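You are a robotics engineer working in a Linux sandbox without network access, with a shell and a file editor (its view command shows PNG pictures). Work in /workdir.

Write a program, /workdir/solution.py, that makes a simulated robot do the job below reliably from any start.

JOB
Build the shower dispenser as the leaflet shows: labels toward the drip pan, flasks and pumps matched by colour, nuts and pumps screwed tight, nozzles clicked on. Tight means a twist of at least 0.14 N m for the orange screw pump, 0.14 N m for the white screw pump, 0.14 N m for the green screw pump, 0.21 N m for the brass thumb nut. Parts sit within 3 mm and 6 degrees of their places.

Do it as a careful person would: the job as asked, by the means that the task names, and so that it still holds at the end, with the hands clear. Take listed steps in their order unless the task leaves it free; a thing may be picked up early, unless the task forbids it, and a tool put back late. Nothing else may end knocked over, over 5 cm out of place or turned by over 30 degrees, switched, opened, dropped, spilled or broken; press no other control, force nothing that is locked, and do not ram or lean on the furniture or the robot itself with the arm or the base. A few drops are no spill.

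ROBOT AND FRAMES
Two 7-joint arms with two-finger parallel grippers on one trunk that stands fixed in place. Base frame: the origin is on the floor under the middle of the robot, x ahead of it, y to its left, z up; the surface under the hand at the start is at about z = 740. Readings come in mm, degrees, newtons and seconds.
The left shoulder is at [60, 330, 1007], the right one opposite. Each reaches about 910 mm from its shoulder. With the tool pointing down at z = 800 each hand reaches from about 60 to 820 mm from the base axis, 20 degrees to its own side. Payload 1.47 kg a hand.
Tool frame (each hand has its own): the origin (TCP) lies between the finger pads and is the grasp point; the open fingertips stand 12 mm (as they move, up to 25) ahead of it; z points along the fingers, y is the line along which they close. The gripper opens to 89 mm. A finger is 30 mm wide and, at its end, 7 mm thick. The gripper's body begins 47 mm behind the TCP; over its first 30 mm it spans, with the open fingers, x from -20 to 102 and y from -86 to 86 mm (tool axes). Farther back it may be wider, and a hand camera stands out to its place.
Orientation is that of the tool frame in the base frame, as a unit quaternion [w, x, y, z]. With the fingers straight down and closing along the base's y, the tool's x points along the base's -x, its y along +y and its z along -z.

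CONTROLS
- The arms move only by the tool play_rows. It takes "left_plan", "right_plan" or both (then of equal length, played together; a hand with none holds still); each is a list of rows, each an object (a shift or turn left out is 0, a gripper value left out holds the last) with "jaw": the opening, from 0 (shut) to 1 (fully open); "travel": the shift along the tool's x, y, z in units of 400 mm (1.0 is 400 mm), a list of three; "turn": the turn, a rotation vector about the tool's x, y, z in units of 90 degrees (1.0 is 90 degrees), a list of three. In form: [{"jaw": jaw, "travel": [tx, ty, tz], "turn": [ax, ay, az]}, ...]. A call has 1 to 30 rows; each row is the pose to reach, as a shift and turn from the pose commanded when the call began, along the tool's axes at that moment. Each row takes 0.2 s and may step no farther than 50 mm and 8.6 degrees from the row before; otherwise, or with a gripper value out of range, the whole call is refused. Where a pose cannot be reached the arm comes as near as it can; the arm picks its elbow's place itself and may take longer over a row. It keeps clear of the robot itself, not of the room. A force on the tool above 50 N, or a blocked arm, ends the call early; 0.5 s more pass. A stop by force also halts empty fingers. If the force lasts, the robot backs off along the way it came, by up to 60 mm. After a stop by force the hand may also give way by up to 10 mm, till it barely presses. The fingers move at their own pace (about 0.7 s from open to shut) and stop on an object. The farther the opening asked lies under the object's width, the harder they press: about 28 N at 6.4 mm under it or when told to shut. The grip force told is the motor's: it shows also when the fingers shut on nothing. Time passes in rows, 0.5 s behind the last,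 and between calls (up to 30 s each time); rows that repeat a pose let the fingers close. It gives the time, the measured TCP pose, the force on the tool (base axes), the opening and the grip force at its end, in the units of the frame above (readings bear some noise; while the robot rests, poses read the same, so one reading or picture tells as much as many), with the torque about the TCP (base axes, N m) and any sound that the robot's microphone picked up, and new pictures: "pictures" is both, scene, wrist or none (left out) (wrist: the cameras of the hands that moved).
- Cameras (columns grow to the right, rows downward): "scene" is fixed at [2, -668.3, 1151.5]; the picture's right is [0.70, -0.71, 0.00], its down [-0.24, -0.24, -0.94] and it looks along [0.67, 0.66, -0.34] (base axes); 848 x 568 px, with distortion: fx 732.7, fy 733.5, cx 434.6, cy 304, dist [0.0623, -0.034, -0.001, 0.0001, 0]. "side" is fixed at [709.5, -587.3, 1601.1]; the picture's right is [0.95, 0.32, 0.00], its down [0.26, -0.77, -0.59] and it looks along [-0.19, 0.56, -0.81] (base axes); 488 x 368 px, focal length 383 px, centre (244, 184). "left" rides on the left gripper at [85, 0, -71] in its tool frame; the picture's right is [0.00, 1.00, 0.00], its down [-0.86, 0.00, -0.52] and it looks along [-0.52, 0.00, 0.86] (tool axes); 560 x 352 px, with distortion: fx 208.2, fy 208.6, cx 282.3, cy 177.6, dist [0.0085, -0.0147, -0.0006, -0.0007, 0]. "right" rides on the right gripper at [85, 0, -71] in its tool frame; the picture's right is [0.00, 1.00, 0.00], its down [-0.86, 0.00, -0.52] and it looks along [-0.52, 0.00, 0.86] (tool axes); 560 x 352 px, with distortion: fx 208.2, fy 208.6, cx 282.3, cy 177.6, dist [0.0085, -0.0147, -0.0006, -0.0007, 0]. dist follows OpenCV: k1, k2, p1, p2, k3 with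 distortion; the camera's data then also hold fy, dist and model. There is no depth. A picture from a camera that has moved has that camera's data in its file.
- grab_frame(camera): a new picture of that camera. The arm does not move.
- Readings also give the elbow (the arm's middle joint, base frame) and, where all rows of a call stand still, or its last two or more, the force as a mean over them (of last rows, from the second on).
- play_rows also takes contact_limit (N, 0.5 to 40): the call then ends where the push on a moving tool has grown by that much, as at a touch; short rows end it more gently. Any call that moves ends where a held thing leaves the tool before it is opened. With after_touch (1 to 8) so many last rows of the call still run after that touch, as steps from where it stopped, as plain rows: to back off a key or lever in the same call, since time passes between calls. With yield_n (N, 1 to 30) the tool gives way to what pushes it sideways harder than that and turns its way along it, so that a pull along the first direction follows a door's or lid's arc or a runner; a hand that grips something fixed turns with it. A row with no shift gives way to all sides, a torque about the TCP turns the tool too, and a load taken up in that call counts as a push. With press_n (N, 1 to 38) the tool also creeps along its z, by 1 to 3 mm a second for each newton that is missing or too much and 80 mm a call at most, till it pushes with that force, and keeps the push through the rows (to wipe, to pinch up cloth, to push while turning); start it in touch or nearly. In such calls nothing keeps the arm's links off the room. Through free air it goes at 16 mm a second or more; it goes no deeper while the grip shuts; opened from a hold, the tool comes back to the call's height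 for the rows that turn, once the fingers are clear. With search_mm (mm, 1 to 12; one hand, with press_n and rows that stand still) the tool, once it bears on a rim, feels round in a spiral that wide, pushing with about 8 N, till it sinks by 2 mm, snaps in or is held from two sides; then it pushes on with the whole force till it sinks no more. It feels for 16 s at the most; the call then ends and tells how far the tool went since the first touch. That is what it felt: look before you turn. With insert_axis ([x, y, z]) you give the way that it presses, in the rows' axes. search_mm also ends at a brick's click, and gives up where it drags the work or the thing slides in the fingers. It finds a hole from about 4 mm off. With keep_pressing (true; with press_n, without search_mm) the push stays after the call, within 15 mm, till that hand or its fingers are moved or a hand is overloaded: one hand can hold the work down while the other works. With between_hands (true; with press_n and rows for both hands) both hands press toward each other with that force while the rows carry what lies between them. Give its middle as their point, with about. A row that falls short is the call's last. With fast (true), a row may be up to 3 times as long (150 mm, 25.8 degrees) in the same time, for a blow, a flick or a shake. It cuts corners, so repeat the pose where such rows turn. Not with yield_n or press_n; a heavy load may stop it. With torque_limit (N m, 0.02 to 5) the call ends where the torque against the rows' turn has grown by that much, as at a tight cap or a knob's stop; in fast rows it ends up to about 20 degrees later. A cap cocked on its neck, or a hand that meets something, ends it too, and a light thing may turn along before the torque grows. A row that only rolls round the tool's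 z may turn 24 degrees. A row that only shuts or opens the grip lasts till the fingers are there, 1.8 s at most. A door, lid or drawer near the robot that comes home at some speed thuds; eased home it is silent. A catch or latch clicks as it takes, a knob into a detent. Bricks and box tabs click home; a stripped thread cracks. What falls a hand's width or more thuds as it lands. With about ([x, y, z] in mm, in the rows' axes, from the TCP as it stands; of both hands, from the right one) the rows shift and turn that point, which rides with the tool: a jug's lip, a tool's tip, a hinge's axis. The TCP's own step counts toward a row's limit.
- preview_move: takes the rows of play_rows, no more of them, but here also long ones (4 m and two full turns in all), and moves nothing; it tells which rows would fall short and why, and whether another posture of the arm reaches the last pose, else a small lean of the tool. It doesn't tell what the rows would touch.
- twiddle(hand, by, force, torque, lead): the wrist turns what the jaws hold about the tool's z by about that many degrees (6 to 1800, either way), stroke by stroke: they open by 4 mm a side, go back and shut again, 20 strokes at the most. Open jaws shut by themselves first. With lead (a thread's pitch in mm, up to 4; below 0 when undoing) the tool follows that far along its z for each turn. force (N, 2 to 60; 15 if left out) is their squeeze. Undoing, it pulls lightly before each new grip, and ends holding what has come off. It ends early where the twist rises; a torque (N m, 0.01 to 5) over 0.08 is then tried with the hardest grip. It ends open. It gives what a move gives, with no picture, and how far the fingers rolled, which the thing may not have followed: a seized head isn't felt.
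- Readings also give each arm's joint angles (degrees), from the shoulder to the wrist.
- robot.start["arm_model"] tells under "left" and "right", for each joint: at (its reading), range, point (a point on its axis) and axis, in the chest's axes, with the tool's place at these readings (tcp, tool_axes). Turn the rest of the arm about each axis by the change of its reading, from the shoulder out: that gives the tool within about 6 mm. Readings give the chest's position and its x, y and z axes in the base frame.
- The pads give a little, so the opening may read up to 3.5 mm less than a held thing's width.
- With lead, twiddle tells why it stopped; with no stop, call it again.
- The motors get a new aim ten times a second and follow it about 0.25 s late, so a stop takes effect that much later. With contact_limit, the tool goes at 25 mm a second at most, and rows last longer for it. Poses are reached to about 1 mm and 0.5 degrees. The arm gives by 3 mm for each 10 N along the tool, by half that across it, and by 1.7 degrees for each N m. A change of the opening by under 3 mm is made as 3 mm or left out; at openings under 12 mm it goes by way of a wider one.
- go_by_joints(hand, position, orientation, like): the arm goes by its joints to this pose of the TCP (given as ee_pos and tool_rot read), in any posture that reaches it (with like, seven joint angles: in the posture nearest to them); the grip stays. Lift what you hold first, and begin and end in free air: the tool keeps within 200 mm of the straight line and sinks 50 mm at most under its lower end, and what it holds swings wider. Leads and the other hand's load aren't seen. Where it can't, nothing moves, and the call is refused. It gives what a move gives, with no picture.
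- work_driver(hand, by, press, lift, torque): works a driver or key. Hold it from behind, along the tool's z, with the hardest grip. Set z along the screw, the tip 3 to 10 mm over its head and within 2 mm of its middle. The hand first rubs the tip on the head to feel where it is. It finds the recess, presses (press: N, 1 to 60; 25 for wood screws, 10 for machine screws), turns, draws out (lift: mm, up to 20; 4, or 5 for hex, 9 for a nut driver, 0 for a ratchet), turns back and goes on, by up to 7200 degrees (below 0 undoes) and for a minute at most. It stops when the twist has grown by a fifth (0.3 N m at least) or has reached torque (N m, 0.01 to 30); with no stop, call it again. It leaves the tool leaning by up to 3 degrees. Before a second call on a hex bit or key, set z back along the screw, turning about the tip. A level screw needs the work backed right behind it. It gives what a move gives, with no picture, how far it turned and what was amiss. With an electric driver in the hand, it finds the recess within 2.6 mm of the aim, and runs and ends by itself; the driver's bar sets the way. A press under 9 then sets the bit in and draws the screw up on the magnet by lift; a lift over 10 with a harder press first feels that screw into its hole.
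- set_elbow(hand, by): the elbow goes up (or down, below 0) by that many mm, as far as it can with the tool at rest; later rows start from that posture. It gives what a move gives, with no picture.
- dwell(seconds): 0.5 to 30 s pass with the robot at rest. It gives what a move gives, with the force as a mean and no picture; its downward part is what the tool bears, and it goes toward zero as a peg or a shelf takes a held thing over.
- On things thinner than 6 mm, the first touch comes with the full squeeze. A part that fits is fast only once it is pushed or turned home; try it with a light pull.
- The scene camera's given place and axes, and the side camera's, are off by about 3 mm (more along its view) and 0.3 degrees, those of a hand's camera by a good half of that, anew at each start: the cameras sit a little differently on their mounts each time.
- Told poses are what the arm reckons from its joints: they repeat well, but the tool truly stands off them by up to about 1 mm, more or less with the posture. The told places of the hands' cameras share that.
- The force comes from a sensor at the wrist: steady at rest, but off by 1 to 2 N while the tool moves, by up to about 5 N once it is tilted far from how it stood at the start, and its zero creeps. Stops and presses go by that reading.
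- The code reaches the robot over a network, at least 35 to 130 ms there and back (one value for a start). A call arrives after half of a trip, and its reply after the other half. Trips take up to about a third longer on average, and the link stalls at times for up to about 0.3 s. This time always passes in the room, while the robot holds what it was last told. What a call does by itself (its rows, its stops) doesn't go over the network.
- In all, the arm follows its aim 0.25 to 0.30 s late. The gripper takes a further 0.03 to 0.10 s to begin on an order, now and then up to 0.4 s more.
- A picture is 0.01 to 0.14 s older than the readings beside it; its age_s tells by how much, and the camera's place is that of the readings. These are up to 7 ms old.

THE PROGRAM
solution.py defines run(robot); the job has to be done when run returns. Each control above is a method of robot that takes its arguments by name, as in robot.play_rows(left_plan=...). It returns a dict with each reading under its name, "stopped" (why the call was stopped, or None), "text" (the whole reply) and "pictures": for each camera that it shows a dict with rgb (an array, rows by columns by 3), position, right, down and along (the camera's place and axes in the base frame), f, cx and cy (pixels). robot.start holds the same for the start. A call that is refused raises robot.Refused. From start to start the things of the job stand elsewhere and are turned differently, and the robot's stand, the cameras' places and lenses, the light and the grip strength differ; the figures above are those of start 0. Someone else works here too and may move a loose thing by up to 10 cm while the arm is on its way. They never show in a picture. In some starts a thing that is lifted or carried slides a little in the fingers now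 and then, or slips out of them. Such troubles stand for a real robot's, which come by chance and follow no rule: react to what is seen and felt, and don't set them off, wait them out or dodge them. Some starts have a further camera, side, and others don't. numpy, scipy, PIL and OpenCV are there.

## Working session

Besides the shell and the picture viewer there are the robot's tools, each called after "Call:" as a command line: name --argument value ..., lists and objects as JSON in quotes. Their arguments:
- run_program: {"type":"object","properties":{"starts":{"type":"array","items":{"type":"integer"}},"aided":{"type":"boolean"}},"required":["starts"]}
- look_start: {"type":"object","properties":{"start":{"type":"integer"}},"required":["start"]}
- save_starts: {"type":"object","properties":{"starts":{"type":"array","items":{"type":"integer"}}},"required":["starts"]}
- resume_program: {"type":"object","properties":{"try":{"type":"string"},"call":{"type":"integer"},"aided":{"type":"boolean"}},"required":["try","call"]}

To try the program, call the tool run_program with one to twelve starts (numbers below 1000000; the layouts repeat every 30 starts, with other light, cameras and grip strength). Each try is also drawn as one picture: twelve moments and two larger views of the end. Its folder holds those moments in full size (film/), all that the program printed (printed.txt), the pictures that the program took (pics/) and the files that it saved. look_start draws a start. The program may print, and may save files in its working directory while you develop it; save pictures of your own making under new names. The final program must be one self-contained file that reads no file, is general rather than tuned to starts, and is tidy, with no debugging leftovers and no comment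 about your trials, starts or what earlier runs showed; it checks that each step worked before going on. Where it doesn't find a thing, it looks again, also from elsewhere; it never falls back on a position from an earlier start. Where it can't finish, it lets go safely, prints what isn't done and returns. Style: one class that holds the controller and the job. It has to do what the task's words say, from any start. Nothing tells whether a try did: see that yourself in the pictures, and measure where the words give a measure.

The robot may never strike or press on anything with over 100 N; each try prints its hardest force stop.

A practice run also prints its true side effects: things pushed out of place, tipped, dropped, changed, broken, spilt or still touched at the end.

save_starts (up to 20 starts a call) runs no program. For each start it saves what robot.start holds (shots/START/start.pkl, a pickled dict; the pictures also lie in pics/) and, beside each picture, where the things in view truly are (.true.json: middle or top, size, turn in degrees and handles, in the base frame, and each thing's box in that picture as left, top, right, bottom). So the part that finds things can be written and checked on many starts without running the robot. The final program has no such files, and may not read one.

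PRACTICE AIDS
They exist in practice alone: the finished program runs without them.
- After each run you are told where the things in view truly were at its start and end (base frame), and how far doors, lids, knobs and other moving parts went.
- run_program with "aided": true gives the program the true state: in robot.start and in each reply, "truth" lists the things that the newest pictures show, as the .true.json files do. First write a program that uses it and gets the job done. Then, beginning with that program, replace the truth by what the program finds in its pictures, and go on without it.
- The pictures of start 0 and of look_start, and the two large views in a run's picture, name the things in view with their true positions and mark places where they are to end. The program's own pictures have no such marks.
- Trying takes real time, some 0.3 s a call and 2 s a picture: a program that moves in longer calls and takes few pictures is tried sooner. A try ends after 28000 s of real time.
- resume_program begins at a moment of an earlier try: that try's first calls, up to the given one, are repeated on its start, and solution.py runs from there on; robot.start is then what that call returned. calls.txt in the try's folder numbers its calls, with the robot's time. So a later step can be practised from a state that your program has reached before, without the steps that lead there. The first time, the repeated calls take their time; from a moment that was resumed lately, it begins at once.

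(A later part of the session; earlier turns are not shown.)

```bash
cd /workdir && cat dev/vis2.py dev/vis3.py
```

```text
# ------------------------------------------------------------------------ search by colour

TABLE_Z, CELL, LEAN = 740.0, 2.5, 45.0
AREA = np.stack(np.meshgrid(np.arange(320, 920, CELL), np.arange(-600, 600, CELL), indexing="ij"), -1)
# Per kind: the heights at which its outline is looked for, and the period of its symmetry.
OUTLINES = {
    "base": ([15], 360), "pan": ([2, 18], 180), "grid": ([14], 180), "yoke": ([5], 180),
    "flask": ([15, 60, 100], 90), "sleeve": ([10, 50, 100], 0), "nut": ([12], 0),
    "pump": ([12], 0), "nozzle": ([14], 360),
}


def cells_of(points):
    cells = np.rint((points[..., :2] - AREA[0, 0]) / CELL).astype(int).clip(0, np.array(AREA.shape[:2]) - 1)
    return cells[..., 0], cells[..., 1]


def table_colours(view):
    """Brightness, redness and yellowness of all pixels, and of those where the table should be."""
    floor = np.c_[AREA[30:190:2, ::2].reshape(-1, 2), np.full(80 * 240, TABLE_Z)]
    floor = carry(inverse(view.tool @ view.mount), floor)
    tones = np.log(view.image.clip(0) + 4) @ np.float32([[1 / 3, 1, 0], [1 / 3, -1, 1], [1 / 3, 0, -1]])
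    table = pick_pixels(tones, project(view, floor[in_picture(view, floor)])[None])[0]
    return tones, table[table[:, 0] > np.percentile(table[:, 0], 85) - 0.6]


def table_tint(views):
    return np.median([np.median(table_colours(view)[1][:, 1:], axis=0) for view in views], axis=0)


def colour_masks(view):
    """Which pixels show which colour, and under None which are not hidden by the hand."""
    if view.masks is None:
        tones, table = table_colours(view)
        likest = np.argsort(np.linalg.norm(table[:, 1:] - view.tint, axis=1))[:1 + len(table) // 5]
        light, u, v = np.moveaxis(tones - [np.median(table[likest, 0]), *view.tint], -1, 0)
        pale = (light > -0.6) & (-0.2 < u) & (-0.3 < v) & (u + v < -0.085)
        free = np.ones(light.shape, np.uint8)
        free[-22:] = 0
        fingers = gripper_shape(view.opening)[:8].copy()
        fingers[:, HALF] += 2
        for outline in project(view, carry(inverse(view.mount), corners_of(fingers))):
            cv2.fillConvexPoly(free, cv2.convexHull(outline.astype(np.int32)), 0)
        masks = {"black": (light < -0.65) & (abs(u) < 0.25) & (abs(v) < 0.35), "steel": pale, "white": pale,
                 "orange": (u > 0.33) & (v > 0.25), "brass": (0 < u) & (u < 0.33) & (v > 0.45),
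                 "green": (u < -0.3) & (v > -0.08), "blue": (u < -0.2) & (v < -0.25), None: free}
        view.masks = {name: (mask * free).astype(np.float32) for name, mask in masks.items()}
    return view.masks


def colour_layer(views, colour, height):
    """For each cell of a level plane, the share of the views that show the colour there."""
    total, votes = np.zeros((2, *AREA.shape[:2]))
    for view in views:
        if height not in view.layers:
            points = carry(inverse(view.tool @ view.mount), np.dstack([AREA, np.full(AREA.shape[:2], height)]))
            pixels = project(view, points).astype(np.float32)
            weight = in_picture(view, points) * (300 / np.linalg.norm(points, axis=-1).clip(200)) ** 3
            view.layers[height] = pixels, weight.astype(np.float32)
        pixels, weight = view.layers[height]
        masks = colour_masks(view)
        total = total + weight * pick_pixels(masks[colour], pixels)
        votes = votes + weight * pick_pixels(masks[None], pixels)
    return (total / (votes + 0.05)).astype(np.float32)


def distance_to(shape, points):
    """Distance of points in a shape's frame from its surface, below zero inside."""
    away = abs(points[..., None, :] - shape[:, MIDDLE])
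    out = away - shape[:, HALF]
    radial = np.hypot(away[..., 0], away[..., 1]) - shape[:, 4]
    out[..., :2] = np.where(shape[:, [ROUND]] > 0, np.stack([radial, 0 * radial - 1e3], -1), out[..., :2])
    return (np.linalg.norm(out.clip(0), axis=-1) + out.max(-1).clip(None, 0)).min(-1)


def likely_places(part, views, foot, taken, count):
    """Upright poses at which the part's colour has the part's outline, the best first."""
    heights, period = OUTLINES[part.kind]
    solids = part.shape[has_colour(part.shape, part.colour)]
    size = int(np.linalg.norm(abs(solids[:, 1:3]) + solids[:, 4:6], axis=1).max() / CELL) + 5
    cells = np.stack(np.meshgrid(*[np.arange(-size, size + 1) * CELL] * 2, [0], indexing="ij"), -1)[:, :, 0]
    layer = np.mean([colour_layer(views, part.colour, TABLE_Z + foot + height) for height in heights], 0)
    solids = solids[abs(solids[:, 3] - heights[0]) <= solids[:, 6]]
    solids[:, 6] = 1e3
    yaws = np.arange(-period / 2, period / 2, 5 if size > 30 else 15) if period else np.zeros(1)
    scores = []
    for yaw in yaws:
        gap = distance_to(solids, carry(pose(yaw=-yaw), cells))
        inside, around = gap < 0.5, (gap > 3) & (gap < 11)
        scores.append(cv2.filter2D(layer, -1, (inside / inside.sum() - around / around.sum()).astype(np.float32)))
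    score, turn = np.max(scores, 0), yaws[np.argmax(scores, 0)]
    for other in taken:
        points = carry(inverse(other.pose), np.dstack([AREA, np.full(score.shape, TABLE_Z)]))
        low, high = (other.shape[0, MIDDLE] + side * (other.shape[0, HALF] + 6) for side in (-1, 1))
        score[((points > low) & (points < high))[..., :2].all(-1)] = 0
    places = []
    while len(places) < count and score.max() > 0.12:
        cell = np.unravel_index(score.argmax(), score.shape)
        places.append((float(score[cell]), pose(*AREA[cell], TABLE_Z + foot, turn[cell])))
        score[np.linalg.norm(AREA - AREA[cell], axis=-1) < 22 + size * CELL / 4] = 0
    return places


def on_table(part, shift=4.0, rise=0.0):
    """The freedoms of a part that may only have been pushed about."""
    axes, middle = part.pose[:3, :3], part.shape[0, MIDDLE]
    length = np.linalg.norm((corners_of(part.shape) - middle) @ axes[:2].T, axis=-1).max()
    turn = axes[2] * min(12, 70 * shift / length) * (OUTLINES[part.kind][1] > 0 or abs(axes[2, 2]) < 0.98)
    return np.vstack([np.c_[axes * [[shift], [shift], [rise]], np.zeros((3, 3))],
                      np.r_[np.radians(np.cross(middle, turn)), turn]])


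def hidden_share(part, eye, others):
    """How much of a part other things hide from an eye."""
    rays = carry(part.pose, 0.6 * corners_of(part.shape[:1])[0] + 0.4 * part.shape[0, MIDDLE]) - eye
    depth = cast([other for other in others if other is not part], eye, unit(rays))[0]
    return np.mean(depth < np.linalg.norm(rays, axis=1) - 3)


def views_of(part, views, count, others=()):
    """The views that show the part best."""
    def distance(view):
        camera = view.tool @ view.mount
        middle = carry(inverse(camera), middle_of(part))
        if not in_picture(view, middle, 12):
            return np.inf
        free = pick_pixels(colour_masks(view)[None], project(view, middle)[None, None]).item()
        return np.linalg.norm(middle) + 300 * (1 - free) + 400 * hidden_share(part, camera[:3, 3], others)
    return [view for view in sorted(views, key=distance)[:count] if distance(view) < np.inf]


def colour_share(part, views, others):
    """The share of the part's visible surface that shows its colour (nan if it is hidden)."""
    own = has_colour(part.shape, part.colour)
    spread = np.random.default_rng(0).uniform(-0.8, 0.8, (120, 1, 3))
    points = carry(part.pose, (part.shape[own, MIDDLE] + spread * part.shape[own, HALF]).reshape(-1, 3))
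    shown = []
    for view in views:
        camera = view.tool @ view.mount
        local = carry(inverse(camera), points)
        owner = cast(scenery(view, part, others), camera[:3, 3], unit(points - camera[:3, 3]))[2]
        masks, pixels = colour_masks(view), project(view, local)[None]
        seen = in_picture(view, local) & (owner[:, 0] == 0) & (pick_pixels(masks[None], pixels)[0] > 0.9)
        shown += list(pick_pixels(masks[part.colour], pixels)[0][seen][own[owner[seen, 1]]])
    return np.mean(shown) if len(shown) > 0.25 * len(points) else np.nan


def search(part, views, others, foot=0.0):
    """Looks for the part all over the table; gives it the best pose and tells how well that fits."""
    places, best = likely_places(part, views, foot, others, 3), (0.0, 0.0, part.pose)
    for (score, place), turn in itertools.product(places, (0, 30, 60) if part.kind == "flask" else [0]):
        if score > 0.5 * places[0][0]:
            part.pose = place @ pose(yaw=turn)
            quality = fit(part, views_of(part, views, 4), others, on_table(part))
            best = max(best, (quality * score, quality, part.pose), key=lambda found: found[0])
    part.pose = best[2]
    return best[1]


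def leaflet_in(views):
    """The pose of the leaflet, which leans back behind the work: at its foot the table turns white."""
    layer, line = colour_layer(views, "white", TABLE_Z), np.outer(np.arange(-205, 206, 10), [0, 1, 0])

    def contrast(place):
        behind, before = (layer[cells_of(carry(place, line + [x, 0, 0]))] for x in (4, -4))
        return (behind - before).sum()

    places = itertools.product(range(750, 890, 4), range(-160, 161, 10), [TABLE_Z], range(-24, 25, 2))
    return max(itertools.starmap(pose, places), key=contrast) @ twist([0, 0, 0, 0, LEAN, 0])


def label_marks(flask, views, others):
    """For each side of the flask, how much print the views show on it (nan where none sees it)."""
    across, height = np.meshgrid(np.arange(-13, 13.1, 1.0), np.arange(30, 90.1, 1.0))
    marks = []
    for side in range(4):
        face, found = flask.pose @ pose(yaw=90 * side), []
        points = carry(face, np.dstack([0 * across - 22, across, height]))
        for view in views:
            camera = view.tool @ view.mount
            rays = points - camera[:3, 3]
            local = carry(inverse(camera), points)
            sharpness = unit(rays[30, 13]) @ face[:3, 0] / np.linalg.norm(rays[30, 13])
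            if sharpness > 1 / 900 and in_picture(view, local).all():
                owner = cast(scenery(view, flask, others), camera[:3, 3], unit(rays.reshape(-1, 3)))[2]
                seen = owner[:, 0].reshape(height.shape) == 0
                rows = ndimage.binary_erosion(seen[:, 4:-4].all(1), iterations=3, border_value=1)
                if rows.mean() > 0.6:
                    shade = np.log(pick_pixels(view.image, project(view, local))[:, 7:-7].mean((1, 2)) + 4)
                    found.append((sharpness, np.std((shade - ndimage.gaussian_filter1d(shade, 5, mode="nearest"))[rows])))
        marks.append(max(found)[1] if found else np.nan)
    return np.array(marks)


def pocket_colours(base, views):
    """Which flask belongs in which pocket, by the coloured dots on the pockets' floors."""
    dot = np.stack(np.meshgrid(np.arange(-10, 11, 2), np.arange(-10, 11, 2), [PLATE]), -1).reshape(1, -1, 3)

    def shown(colour, y):
        points = carry(base.pose @ pose(FLASK_X, y), dot)
        return sum(pick_pixels(colour_masks(view)[colour],
                               project(view, carry(inverse(view.tool @ view.mount), points))).mean()
                   for view in views_of(base, views, 4)) * (colour != "white")

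    order = max(itertools.permutations(("orange", "white", "green")),
                key=lambda colours: sum(map(shown, colours, POCKETS)))
    return dict(zip(order, POCKETS))


# --------------------------------------------------------------- search for a fallen part

REVERSIBLE, PALE = ("sleeve", "yoke"), ("white", "steel")
OPEN_ENDS, HOLLOW = {"pan": 1, "nut": -1}, 0.07  # the shade varies by more than this at an open end
FLIPS = [twist([0, 0, 0, *180 * axis]) for axis in np.eye(3)]
LOOKALIKES = {"flask": [pose(yaw=30), pose(yaw=60)],
              "nut": [pose(yaw=yaw) @ twist([0, 0, 0, 90, 0, 0]) for yaw in range(0, 360, 30)]}
SPACE = np.stack(np.meshgrid(np.arange(372, 830, 6), np.arange(-600, 600, 6), TABLE_Z + np.arange(4, 170, 7),
                             indexing="ij"), -1).astype(float)


def clues_in(view, colours, others):
    """How far away the known things are in a view, and how much each pixel speaks for a further
    thing of each of the colours (the maps lie one under another)."""
    camera, lens, size = view.tool @ view.mount, view.lens, view.image.shape[1::-1]
    v, u = np.mgrid[1:size[1]:2, 1:size[0]:2]
    rays = unit(np.dstack([(u - lens["cx"]) / lens["f"], (v - lens["cy"]) / lens["f"], 1 + 0 * u])) @ camera[:3, :3].T
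    depth, shown, owner = (found.reshape(*u.shape, -1) for found in cast(others, camera[:3, 3], rays.reshape(-1, 3)))
    x, y, _ = np.moveaxis(camera[:3, 3] + rays * (camera[2, 3] - TABLE_Z) / (-rays[..., 2:]).clip(1e-3), -1, 0)
    known = (owner[..., 0] >= 0) | (380 < x) & (x < 900) & (abs(y) < 590)
    kinds = np.array([other.kind for other in others] + ["table"])[owner[..., 0]]
    masks, maps = colour_masks(view), []
    for colour in colours:
        alike = (owner[..., 0] >= 0) & (np.linalg.norm((shown - np.log(COLOURS[colour])) @ TONES.T, axis=-1) < 0.45)
        alike |= (kinds == "leaflet") | (kinds == "flask") & (colour in PALE)
        pro, con = (cv2.resize(np.float32(np.where(known, sure, unsure) * ~ndimage.binary_dilation(alike)), size)
                    for sure, unsure in ((1, 0.2), (0.25, 0.2) if colour in PALE else (0.5, 0.3)))
        maps.append(cv2.GaussianBlur(pro * masks[colour] - con * (masks[None] - masks[colour]), (0, 0), 0.7))
    return Record(view=view, camera=camera, maps=np.vstack(maps),
                  depth=cv2.resize(np.float32(depth), size, interpolation=cv2.INTER_NEAREST))


def read_clue(clue, points, layers=0):
    """What a view says of points, how much that counts, and the directions in which it sees them."""
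    local = carry(inverse(clue.camera), points)
    distance, pixels = np.linalg.norm(local, axis=-1), project(clue.view, local)
    seen = in_picture(clue.view, local) & (distance < pick_pixels(clue.depth, pixels, cv2.INTER_NEAREST) + 4)
    pixels[..., 1] += layers * len(clue.depth)
    return pick_pixels(clue.maps, pixels), seen * (250 / distance.clip(100)) ** 2, local / distance[..., None]


def spots_in(clues, barred):
    """The places in space, other than the barred ones, where the views speak most for a further thing."""
    total, votes = 0.0, 0.3
    for clue in clues:
        said, weight, _ = read_clue(clue, SPACE.reshape(len(SPACE), -1, 3))
        total, votes = total + said * weight.clip(0, 1.5), votes + weight.clip(0, 1.5)
    found = ndimage.gaussian_filter((total / votes).reshape(SPACE.shape[:3]), 1)
    spots = list(barred)
    for _ in range(3):
        for spot in spots:
            found[np.linalg.norm((SPACE - spot)[..., :2], axis=-1) < 40] = 0
        if found.max() > 0.08:
            spots.append(SPACE[np.unravel_index(found.argmax(), found.shape)])
            note("  spot", spots[-1], round(found.max(), 2))  # dev
    return spots[len(barred):]


def skin_of(part, colours):
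    """Points all over a part's outside, their normals (as long as their areas are large) and colours."""
    shape = np.array(block(0, 0, 0, 19.5, 42, 170, "blue")) if part.kind == "pan" else part.shape[part.shape[:, 6] > 0.5]
    spacing, found = np.sqrt((shape[:, HALF] * np.roll(shape[:, HALF], 1, 1)).sum() / 18), []
    for solid, axis, side in itertools.product(shape, range(3), (-1, 1)):
        half = solid[HALF]
        counts = np.where(np.arange(3) == axis, 1, np.ceil(2 * half / spacing))
        grid = np.stack(np.meshgrid(*[(2 * np.arange(count) + 1) / count - 1 for count in counts]), -1).reshape(-1, 3)
        normals = 0 * grid + side * np.eye(3)[axis]
        grid, area = grid + normals, 4 * half.prod() / half[axis] / len(grid)
        if solid[ROUND]:
            grid[:, :2], area = unit(grid[:, :2]) * abs(grid[:, :2]).max(1, keepdims=True), area * np.pi / 4
            normals = normals if axis == 2 else grid * [1, 1, 0]
        layer = np.argmin([abs(solid[COLOUR] - np.log(COLOURS[colour])).sum() for colour in colours])
        found.append(np.c_[solid[MIDDLE] + grid * half, normals * area, np.full(len(grid), layer)])
    found = np.vstack(found)
    found = found[distance_to(shape, found[:, :3] + 0.5 * unit(found[:, 3:6])) > 0]
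    return found[:, :3], found[:, 3:6], found[:, 6]


def relief_of(things):
    """For each cell of the table, the top of what stands there."""
    relief, points = np.full(AREA.shape[:2], TABLE_Z), np.vstack([surface(thing, CELL - 0.5) for thing in things])
    np.maximum.at(relief, cells_of(points), points[:, 2])
    return relief


def fall_of(points, relief):
    """How far sets of points would fall, or have to rise out of the table."""
    heights = points[..., 2]
    return (heights - relief[cells_of(points)]).min(-1).clip(0) + (heights.min(-1) - TABLE_Z).clip(None, 0)


def best_cover(spot, skin, clues, relief, stance):
    """The two resting poses at a spot whose outlines cover most of a part's colour, bred from random ones."""
    chance, (points, normals, layers) = np.random.default_rng(0), skin
    middle = points.mean(0)
    points = points - middle
    radii = np.sqrt((points ** 2).sum(1).mean() - points.var(0))

    def rate(turns, places):
        axes, total = turns.as_matrix().transpose(0, 2, 1), 0
        placed = points @ axes + places[:, None]
        places[:, 2] -= (fall := fall_of(placed, relief))
        for clue in clues:
            said, weight, rays = read_clue(clue, placed - fall[:, None, None] * UP, layers)
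            total = total + (said * weight * (-(normals @ (axes @ clue.camera[:3, :3]) * rays).sum(-1)).clip(0)).sum(1)
        return total

    count, kept, young = 1200, 12, 16
    angles = chance.uniform(0, 360, (count, 3))
    angles[:, 1:] = {"upright": 0, "level": angles[:, 1:] // 90 * 90, "any": angles[:, 1:]}[stance]
    turns = Rotation.from_euler("ZXZ", angles, degrees=True)
    places = spot - turns.apply(chance.choice(points, count)) * [0.9, 0.9, 0.5]
    best = np.argsort(rate(turns, places))[-kept:]
    for size in 8 * 0.8 ** np.arange(12):
        parents, share = np.repeat(best, young), size * (np.arange(kept * young)[:, None] % young > 0)
        steps = share * chance.normal(size=(kept * young, 7)) * (chance.random((kept * young, 7)) < 0.6)
        turns = (Rotation.from_rotvec(0.7 * steps[:, 6:] * UP / radii.mean()) * turns[parents]
                 * Rotation.from_rotvec(0.7 * steps[:, 3:6] / radii * (stance == "any")))
        places = places[parents] + steps[:, :3]
        scores = rate(turns, places)
        best = young * np.arange(kept) + scores.reshape(kept, young).argmax(1)
    return [(scores[index], twist([*places[index], *turns[index].as_rotvec(degrees=True)]) @ pose(*-middle))
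            for index in best[np.argsort(-scores[best])[[0, 3]]]]


def any_way(part, shift):
    """All six freedoms of a part, with the turns about its middle."""
    corners = corners_of(part.shape).reshape(-1, 3)
    middle, size = part.shape[0, MIDDLE], np.ptp(corners, axis=0) ** 2 / 4
    turns = np.diag((50 * shift / np.sqrt(size.sum() - size)).clip(0, 5 * shift))
    turns[2] *= OUTLINES[part.kind][1] > 0
    return np.vstack([np.c_[shift * np.eye(3), np.zeros((3, 3))], np.c_[np.radians(np.cross(middle, turns)), turns]])


def turned_over(part):
    return part.pose @ pose(z=corners_of(part.shape)[..., 2].max()) @ FLIPS[0]


def set_upright(part, views, others):
    """Makes a pose that is all but upright exactly so."""
    middle, corners = pose(*part.shape[0, MIDDLE]), corners_of(part.shape)
    if part.kind in REVERSIBLE and tilt_of(part.pose) > 90:
        part.pose = turned_over(part)
    upright = pose(*middle_of(part), yaw_of(part.pose)) @ inverse(middle)
    if abs(carry(upright, corners) - carry(part.pose, corners)).max() < 3:
        part.pose = upright
        if abs(upright[2, 3] - TABLE_Z) < 3:
            part.pose[2, 3] = TABLE_Z
        fit(part, views_of(part, views, 4, others), others, on_table(part, 1))


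def unevenness(part, end, views, others):
    """How much the shade varies over the middle of a part's top (end 1) or foot (-1)."""
    height = corners_of(part.shape)[..., 2].max() * (end > 0)
    reach = 0.85 * part.shape[0, 4] * (0.7 if part.shape[0, ROUND] else 1)
    x, y = np.meshgrid(*[np.linspace(-reach, reach, 15)] * 2)
    points, found = carry(part.pose, np.dstack([x, y, 0 * x + height])), []
    trend = np.c_[np.ones(x.size), x.ravel(), y.ravel()]
    for view in views:
        camera = view.tool @ view.mount
        rays, local = (points - camera[:3, 3]).reshape(-1, 3), carry(inverse(camera), points)
        if (unit(rays) @ part.pose[:3, 2] * end < -0.35).all() and in_picture(view, local).all():
            if (cast(scenery(view, part, others), camera[:3, 3], unit(rays))[2][:, 0] == 0).all():
                shade = np.log(pick_pixels(view.image, project(view, local)).mean(-1) + 4).ravel()
                found.append(np.std(shade - trend @ np.linalg.lstsq(trend, shade, rcond=None)[0]))
    return np.median(found) if found else HOLLOW


def locate(part, views, others, everywhere=True):
    """Looks for a part in any pose, where it is thought to be or everywhere; tells how well the best fits."""
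    colours = [part.colour] + ["black", "white"] * (part.kind == "pump")
    clues = {id(view): clues_in(view, colours, others) for view in views}
    skin, relief, middle = skin_of(part, colours), relief_of(others), pose(*part.shape[0, MIDDLE])

    def near(place):
        part.pose = place
        return views_of(part, views, 5, others)

    def judge(place):
        shots = near(place)
        for shift in (2.5, 0.8):
            quality = fit(part, shots, others, on_table(part, shift, shift) if tilt_of(place) < 0.1 else any_way(part, shift))
        edges = sum((found.weight * (abs(found.offset) < 0.9) - 0.15).sum() for view in shots
                    if (found := trace(view, part, others, 2)))
        share = np.nan_to_num(colour_share(part, shots, others), nan=0.3)
        note("  judge", show(part.pose), f"tilt {tilt_of(part.pose):.0f} q{quality:.2f} e{edges:.0f} s{share:.2f}")  # dev
        tilt, fall = tilt_of(part.pose), fall_of(carry(part.pose, skin[0]), relief)
        likely = (1 + 0.12 * (tilt < 0.1)) / (1 + (fall / 10) ** 2)
        return Record(merit=edges * quality * min(share, 0.5) * likely, quality=quality * (share > 0.2), pose=part.pose)

    guesses = [pose(z=-fall_of(carry(part.pose, skin[0]), relief)) @ part.pose]
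    spots = [(spot, shown) for spot in (spots_in(clues.values(), part.not_at) if everywhere else [middle_of(part)])
             if (shown := [clues[id(view)] for view in near(pose(*spot) @ inverse(middle))])]
    for stance in ("upright", "level", "any"):
        covers = [cover for spot, shown in spots for cover in best_cover(spot, skin, shown, relief, stance)]
        guesses += [place for _, place in sorted(covers, key=lambda cover: -cover[0])[:3]]
    best = max(map(judge, guesses), key=lambda guess: guess.merit)
    for turns in (LOOKALIKES.get(part.kind, []), FLIPS):
        best = max([best] + [judge(best.pose @ middle @ turn @ inverse(middle)) for turn in turns],
                   key=lambda guess: guess.merit)
    shots, end = near(best.pose), OPEN_ENDS.get(part.kind)
    if end and unevenness(part, end, shots, others) < unevenness(part, -end, shots, others):
        judge(turned_over(part))
    set_upright(part, views, others)
    return best.quality
```

```bash
cd /workdir && ls runs | tail -30 && cat dev/drops.py dev/x_lost.py dev/hook.py dev/build.py dev/s.sh && sh dev/s.sh 027_start48 351 420 | head -50
```

```text
014_start9
015_start9
016_start9
017_start31
018_start32
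018_start33
018_start34
018_start35
019_start36
019_start37
019_start38
019_start39
019_start40
019_start41
019_start42
019_start43
020_start42
021_start44
021_start45
021_start46
021_start47
022_start48
022_start49
022_start53
022_start72
023_start72
024_start0
025_start72
026_start53
027_start48
# EXTRA: let go of parts on purpose during the carry, to test the recovery
import random
rng = random.Random(str(robot.start['left_ee_pos']) + str(robot.start['pictures']['scene']['position'] if 'scene' in robot.start.get('pictures', {}) else ''))
def patch(b, rng, P):
    convey, follow, install, st = b.convey, b.follow, b.install, dict(drop=False, inside=False, seen=[])
    def install2(kind, colour, seat):
        key = (kind, *seat[:3, 3])
        if key not in st['seen']: st['seen'].append(key); st['drop'] = rng.random() < P.get(kind, .5)
        return install(kind, colour, seat)
    def convey2(t):
        st['inside'] = True
        try: convey(t)
        finally: st['inside'] = False
    def follow2(rows, *a, **k):
        if not (st['inside'] and st['drop']): return follow(rows, *a, **k)
        st['drop'] = False; n = rng.randint(1, len(rows)); part = b.held
        if n > 5: follow(rows[:n - 4])
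        R = b.rows(rows[max(0, n - 4) if n > 5 else 0:n + 1]); R[max(0, len(R) - 3)]['jaw'] = min(1, (b.width() + 20) / OPEN)
        b.now = b.robot.play_rows(**{b.hand + '_plan': R}); b.aim[b.hand] = b.tool()
        part.pose = b.tool() @ inverse(part.grasp); b.held, part.lost = None, True
        note('DROP', part.name, show(part.pose)); raise RuntimeError('test drop of ' + part.kind)
    Builder.install = lambda s, *a: install2(*a); Builder.convey = lambda s, t: convey2(t); Builder.follow = lambda s, *a, **k: follow2(*a, **k)
patch(b, rng, dict(flask=.4, sleeve=.5, pan=.5, grid=.5, yoke=.6, nut=.5, pump=.5, nozzle=.4))
for p in b.fixtures + b.parts: p.shape = shape_of(p.kind, p.colour)
for p in b.parts:
    if p.seat is None and tilt_of(p.pose) > 1: p.lost = True


# ---- dev only
import pickle, base64, traceback, time, zlib
np.set_printoptions(suppress=True, linewidth=200, precision=2)
DEV = True; NOTES = []; TAP = None
def note(*a): NOTES.append(f'[{TAP.n0 + len(TAP.log)}] ' + ' '.join(str(x) for x in a))
_print = print
def print(*a):
    note('!!', *a)
    if not str(a[0]).startswith('Setback'): _print(f'[{TAP.n0 + len(TAP.log)}]', *a)
def show(f):
    s = step_of(f); return '(%.1f %.1f %.1f|%.1f %.1f %.1f)' % tuple(s)
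def extra(r):
    return ' | '.join(l[:400] for l in r['text'].split('\n') if l and not l.startswith(('left_', 'right_', 'chest', 'clock', 'left joints', 'right joints')))
class Tap:
    def __init__(s, robot): s.r, s.start, s.log, s.n0 = robot, robot.start, [], 0
    def __getattr__(s, n):
        f = getattr(s.r, n)
        if not callable(f) or n == 'Refused': return f
        def g(**k):
            r = f(**k); d = dict(r)
            d['pictures'] = {h: {**p, 'rgb': cv2.imencode('.png', np.asarray(p['rgb']))[1]} for h, p in r.get('pictures', {}).items()}
            s.log.append((n, k, d)); return r
        return g
FITS = []; _fit = fit
def fit(part, views, others, freedoms):
    before = part.pose; q = _fit(part, views, others, freedoms)
    FITS.append((TAP.n0 + len(TAP.log), part.kind, part.colour, before, part.pose, q, [(v.call, v.mount) for v in views], [(o.kind, o.colour, o.pose) for o in others if o is not part], freedoms))
    return q
LASTVIEW = [None]; _look = Builder.look
def look(self):
    v = _look(self); v.call = TAP.n0 + len(TAP.log) - 1; LASTVIEW[0] = v; return v
Builder.look = look
def run(robot):
    global TAP
    tap = TAP = Tap(robot); b = Builder(tap); first = 0; cps = {}
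    def cp(i):
        for p in b.parts:
            if p is not b.held: p.first_view = p.last_view = None
        cps[i] = pickle.dumps((i, tap.n0 + len(tap.log), {k: v for k, v in b.__dict__.items() if k not in ('robot', 'now')}))
    try:
        if STATE:
            first, tap.n0, st = pickle.loads(zlib.decompress(base64.b64decode(STATE))); b.__dict__.update(st); first = FIRST if FIRST >= 0 else first
            for p in b.parts: p.shape = shape_of(p.kind, p.colour); p.not_at = []; b.__dict__.setdefault('fixtures', [])
            for p in b.fixtures: p.shape = shape_of(p.kind, p.colour)
        else:
            b.survey()
        if EXTRA: exec(EXTRA, globals(), dict(b=b, robot=tap, cp=cp))
        for i, step in enumerate(b.steps()):
            if i < first: continue
            cp(i)
            if i >= LAST: break
            note(f'== step {i} {step[0]} {step[1]} t={b.now.get("clock")} cpu={time.process_time():.0f}')
            if not b.persist(b.install, *step): print('FAILED step', i); break
        else:
            b.persist(b.review); b.park(); print('all done')
    except Exception:
        note(traceback.format_exc()); print(traceback.format_exc()[-160:])
    cp(200)
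    open('notes.txt', 'w').write('\n'.join(NOTES) + '\n')
    pickle.dump(cps, open('cps.pkl', 'wb')); pickle.dump((tap.log, FITS, tap.n0), open('log.pkl', 'wb'))
# build.py [final] [from=RUN:STEP] [last=N] [extra=FILE]
import sys,pickle,base64,zlib,glob
a=dict(x.split('=') if '=' in x else (x,1) for x in sys.argv[1:])
s=''.join(open('/workdir/dev/'+f).read() for f in('vis.py','vis2.py','vis3.py','job.py'))
if 'final' in a:
    s=''.join(l for l in s.splitlines(True) if not l.rstrip().endswith('# dev'))
else:
    st=''
    if 'from' in a:
        r,i=a['from'].split(':');d=glob.glob(f'/workdir/runs/{r}')[0];c=pickle.load(open(d+'/cps.pkl','rb'))[int(i)]
        st=base64.b64encode(zlib.compress(c)).decode();print('resume',d,'call',pickle.loads(c)[1])
    s+=open('/workdir/dev/hook.py').read()+f"STATE={st!r}\nLAST={a.get('last',99)}\nFIRST={a.get('first',-1)}\nEXTRA={open(a['extra']).read() if 'extra' in a else ''!r}\n"
open('/workdir/solution.py','w').write(s);compile(s,'s','exec')
#!/bin/bash
# s.sh RUN a b : the story (drops, finds, plans, setbacks) between calls
/workdir/dev/n.sh $1 $2 $3 400 | grep -v 'judge\|spot\| see \|lower\|slide\|convey\|basecheck\| plan \|screw\| label\|heard\|short\| push\| press\|== step' | sed 's/np.float64//g; s/!! Setback: /! /; s/the //g' | cut -c1-${4:-130} | awk '{k=$0; sub(/^\[[0-9]+\] /,"",k); if(k!=p1&&k!=p2) print; p2=p1; p1=k}'
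[385] found grid (408.0 -11.5 756.1|-118.2 -7.1 -128.6) 85 [421.55  -9.8  757.27] 0.66
[385] holds 172
[389] lay (463.7 450.0 757.8|0.7 -90.0 -0.7) 90 tilts 5 1
[395]  grip 14.4 (0.3 0.4 -0.4|-0.0 -0.1 -0.1)
```

```bash
cd /workdir && cat dev/pics.py dev/sim.py dev/treach.py
```

```text
# pics.py RUN cols scale call|a-b|f:call[:kind] ... -> v/a.png
exec(open('dev/off.py').read())
R=Run(sys.argv[1]);sc=float(sys.argv[3]);ims=[]
for a in sys.argv[4:]:
    if a.startswith('f:'):
        a=a.split(':');p,V,O=R.fit(int(a[1]),*a[2:]);ims+=[label(draw(v,[p]+O,sc,[p]),v.call) for v in V]
    else:
        x=[int(i) for i in a.split('-')];ims+=[label(cv2.resize(R.view(c).rgb,None,fx=sc,fy=sc,interpolation=cv2.INTER_CUBIC),c) for c in R.shots(x[0],x[-1]+1)]
save(ims,int(sys.argv[2]))
exec(open('dev/off.py').read());exec(open('dev/job.py').read());DEV=False
def builder(R,i=200):
    b=Builder.__new__(Builder);b.__dict__.update(state(R,i))
    for p in b.parts: p.shape=shape_of(p.kind,p.colour);p.not_at=[]
    if not hasattr(b,'fixtures'): b.fixtures=[new_part('leaflet','white',leaflet_in(views(R,0,60)[:12]))] if not R.n0 else []
    b.mishaps=[]
    for p in b.fixtures: p.shape=shape_of(p.kind,p.colour)
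    return b
# treach.py SEED N kinds : random resting poses near the tower: can they be held, or pushed to where they can?
exec(open('dev/sim.py').read());note=lambda *a:None
rng=np.random.default_rng(int(sys.argv[1]));STEP=dict(pan=[0],grid=[1],flask=[2,3,4],sleeve=[5,6],yoke=[7],nut=[8,9],pump=[10,11,12],nozzle=[13,14,15])
RUNS=[Run(f'021_start{s}') for s in(44,45,46,47)]
for R in RUNS: R.L=R.F=None
for n in range(int(sys.argv[2])):
    kind=sys.argv[3:][n%len(sys.argv[3:])];k=rng.integers(4);i=rng.choice(STEP[kind]);b=builder(RUNS[k],i);b.rounds=0
    _,col,_=list(b.steps())[i];p=b.loose(kind,col)[0];O=[o for o in b.known() if o is not p];rel=relief_of(O)
    pts=surface(Record(shape=p.shape,pose=np.eye(4)),4);mid=p.shape[0,MIDDLE]
    lie={'nut':[0,90,180],'nozzle':[0,180,85],'pump':[100.8],'flask':[90],'sleeve':[90],'yoke':[0],'grid':[0,85],'pan':[0,90]}[kind]
    for _ in range(9999):
        P=pose(yaw=rng.uniform(0,360) if kind!='yoke' else rng.normal()*10)@twist([0,0,0,rng.choice(lie) if kind not in('grid','pan') else 0,rng.choice(lie) if kind in('grid','pan') else 0,0]);P=pose(*-carry(P,mid))@P
        if kind=='pump': P=pose(yaw=rng.uniform(0,360))@twist([0,0,0,80,0,0]);P=pose(*-carry(P,mid))@P
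        xy=carry(b.base.pose,[rng.uniform(-120,150),rng.uniform(-220,220),0]);P=pose(xy[0],xy[1],0)@P
        q=carry(P,pts);P=raised(P,TABLE_Z-q[:,2].min());q=carry(P,pts)
        h=rel[cells_of(q)]
        if h.max()<TABLE_Z+1 and min(distance_to(o.shape,carry(inverse(o.pose),q)).min() for o in O)<25: break
    p.pose=P;t=time.time();out=[];loc=carry(inverse(b.base.pose),middle_of(p))[:2].round()
    for j in range(3):
        H=b.holds(p);out.append(len(H))
        if H: break
        Q=b.plans_to_push(p)
        if not Q: out.append('NOPUSH');break
        out.append(tuple(int(x) for x in (Q[0].goal-p.pose)[:2,3]));p.pose=Q[0].goal
    print(kind,44+k,i,loc,'x',round(P[0,3]),'tilt',round(tilt_of(P)),out,f'{time.time()-t:.0f}s',flush=True)
```

```bash
cd /workdir && cat dev/off.py && python3 dev/pics.py 027_start48 2 1.6 378-398 && ls v
```

```text
import pickle,json,glob,time,sys
exec(open('dev/vis.py').read()+open('dev/vis2.py').read()+open('dev/vis3.py').read())
note=print
np.set_printoptions(suppress=True,linewidth=200,precision=2)
def mkview(r,h,mount=MOUNT):
    p=r['pictures'][h];tool=np.eye(4);tool[:3,:3]=Rotation.from_matrix(np.array([p['right'],p['down'],p['along']]).T@MOUNT[:3,:3].T).as_matrix();tool[:3,3]=r[h+'_ee_pos']
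    rgb=p['rgb'] if p['rgb'].ndim==3 else cv2.imdecode(p['rgb'],1)
    return Record(image=cv2.GaussianBlur(rgb.astype('f4'),(0,0),.6),rgb=rgb,lens=p,tool=tool,mount=mount,opening=r[h+'_grip_width'],hand=h,masks=None,layers={},tint=None)
def truth(s):
    al={}
    for f in glob.glob(f'shots/{s%30}/pics/*.true.json'):
        for t in json.load(open(f))['things']: al[(t['name'],tuple(t['centre']))]=t
    out=[]
    for t in al.values():
        k=[k for k in OUTLINES if k in t['name']][-1] if 'yoke' not in t['name'] else 'yoke'
        x,y,z=t['centre'];a=t['yaw']+90
        if k=='nozzle': x+=14.5*np.cos(np.radians(a));y+=14.5*np.sin(np.radians(a))
        out.append((k,x,y,a))
    return out
def draw(view,parts,sc=2,only=None):
    im=cv2.resize(view.rgb,None,fx=sc,fy=sc,interpolation=cv2.INTER_CUBIC)
    for p in only or parts:
        t=trace(view,p,parts,2)
        if t:
            for u,o,w in zip(t.pixel,t.offset,t.weight): cv2.circle(im,tuple(np.round(u*sc+(sc-1)/2).astype(int)),1,(0,255,255) if abs(o)<.9 and w>.3 else (255,0,255),-1)
    return im
def show(f): return '(%.1f %.1f %.1f|%.1f %.1f %.1f)' % tuple(step_of(f))
class Run:
    def __init__(s,name):
        s.d=glob.glob(f'runs/{name}')[0];x=pickle.load(open(s.d+'/log.pkl','rb'));s.L,s.F=x[:2];s.n0=x[2] if len(x)>2 else 0
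    def view(s,c,mount=MOUNT):
        r=s.L[c-s.n0][2];v=mkview(r,list(r['pictures'])[0],mount);v.call=c;v.tint=s.tint(v.hand);return v
    def tint(s,h):
        if not hasattr(s,'T'):
            s.T=pickle.loads(pickle.load(open(s.d+'/cps.pkl','rb'))[200])[2].get('tints') if s.n0 else None
            if not s.T: V=[mkview(r,k) for n,_,r in s.L[:60] for k in r.get('pictures',{})][:12];s.T={k:table_tint([v for v in V if v.hand==k]) for k in('left','right')}
        return s.T[h]
    def shots(s,a=0,b=1e9): return [i+s.n0 for i,x in enumerate(s.L) if x[2].get('pictures') and a<=i+s.n0<b]
    def fit(s,call,kind=None,i=-1):
        c,k,col,before,after,q,vs,oth,fr=[f for f in s.F if f[0]==call and kind in(None,f[1])][i]
        p=new_part(k,col,after);p.before=before;p.q=q;p.fr=fr
        return p,[s.view(*v) for v in vs],[new_part(*o) for o in oth]
def save(ims,cols,out='v/a.png'):
    h=max(i.shape[0] for i in ims);w=max(i.shape[1] for i in ims);M=np.zeros((h*-(-len(ims)//cols),w*cols,3),'u1')
    for n,i in enumerate(ims): M[n//cols*h:n//cols*h+i.shape[0],n%cols*w:n%cols*w+i.shape[1]]=i
    cv2.imwrite(out,M[...,::-1])
def label(im,t): im=im.copy();cv2.putText(im,str(t),(4,14),0,.5,(255,255,0));return im
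def state(R,i=200): return pickle.loads(pickle.load(open(R.d+'/cps.pkl','rb'))[i])[2]
def views(R,a,b):
    st=state(R);V=[R.view(c) for c in R.shots(a,b)]
    for v in V: v.mount=st['mounts'][v.hand]
    return V
def crop(v,p,parts,sc=4,r=45):
    im=draw(v,parts,sc,[p]);u=project(v,carry(inverse(v.tool@v.mount),middle_of(p)))*sc
    return label(cv2.getRectSubPix(im,(int(2*r*sc),int(2*r*sc)),(float(u[0]),float(u[1]))),v.call)
a.png
b.png
c.png
r1.txt
r2.txt
```

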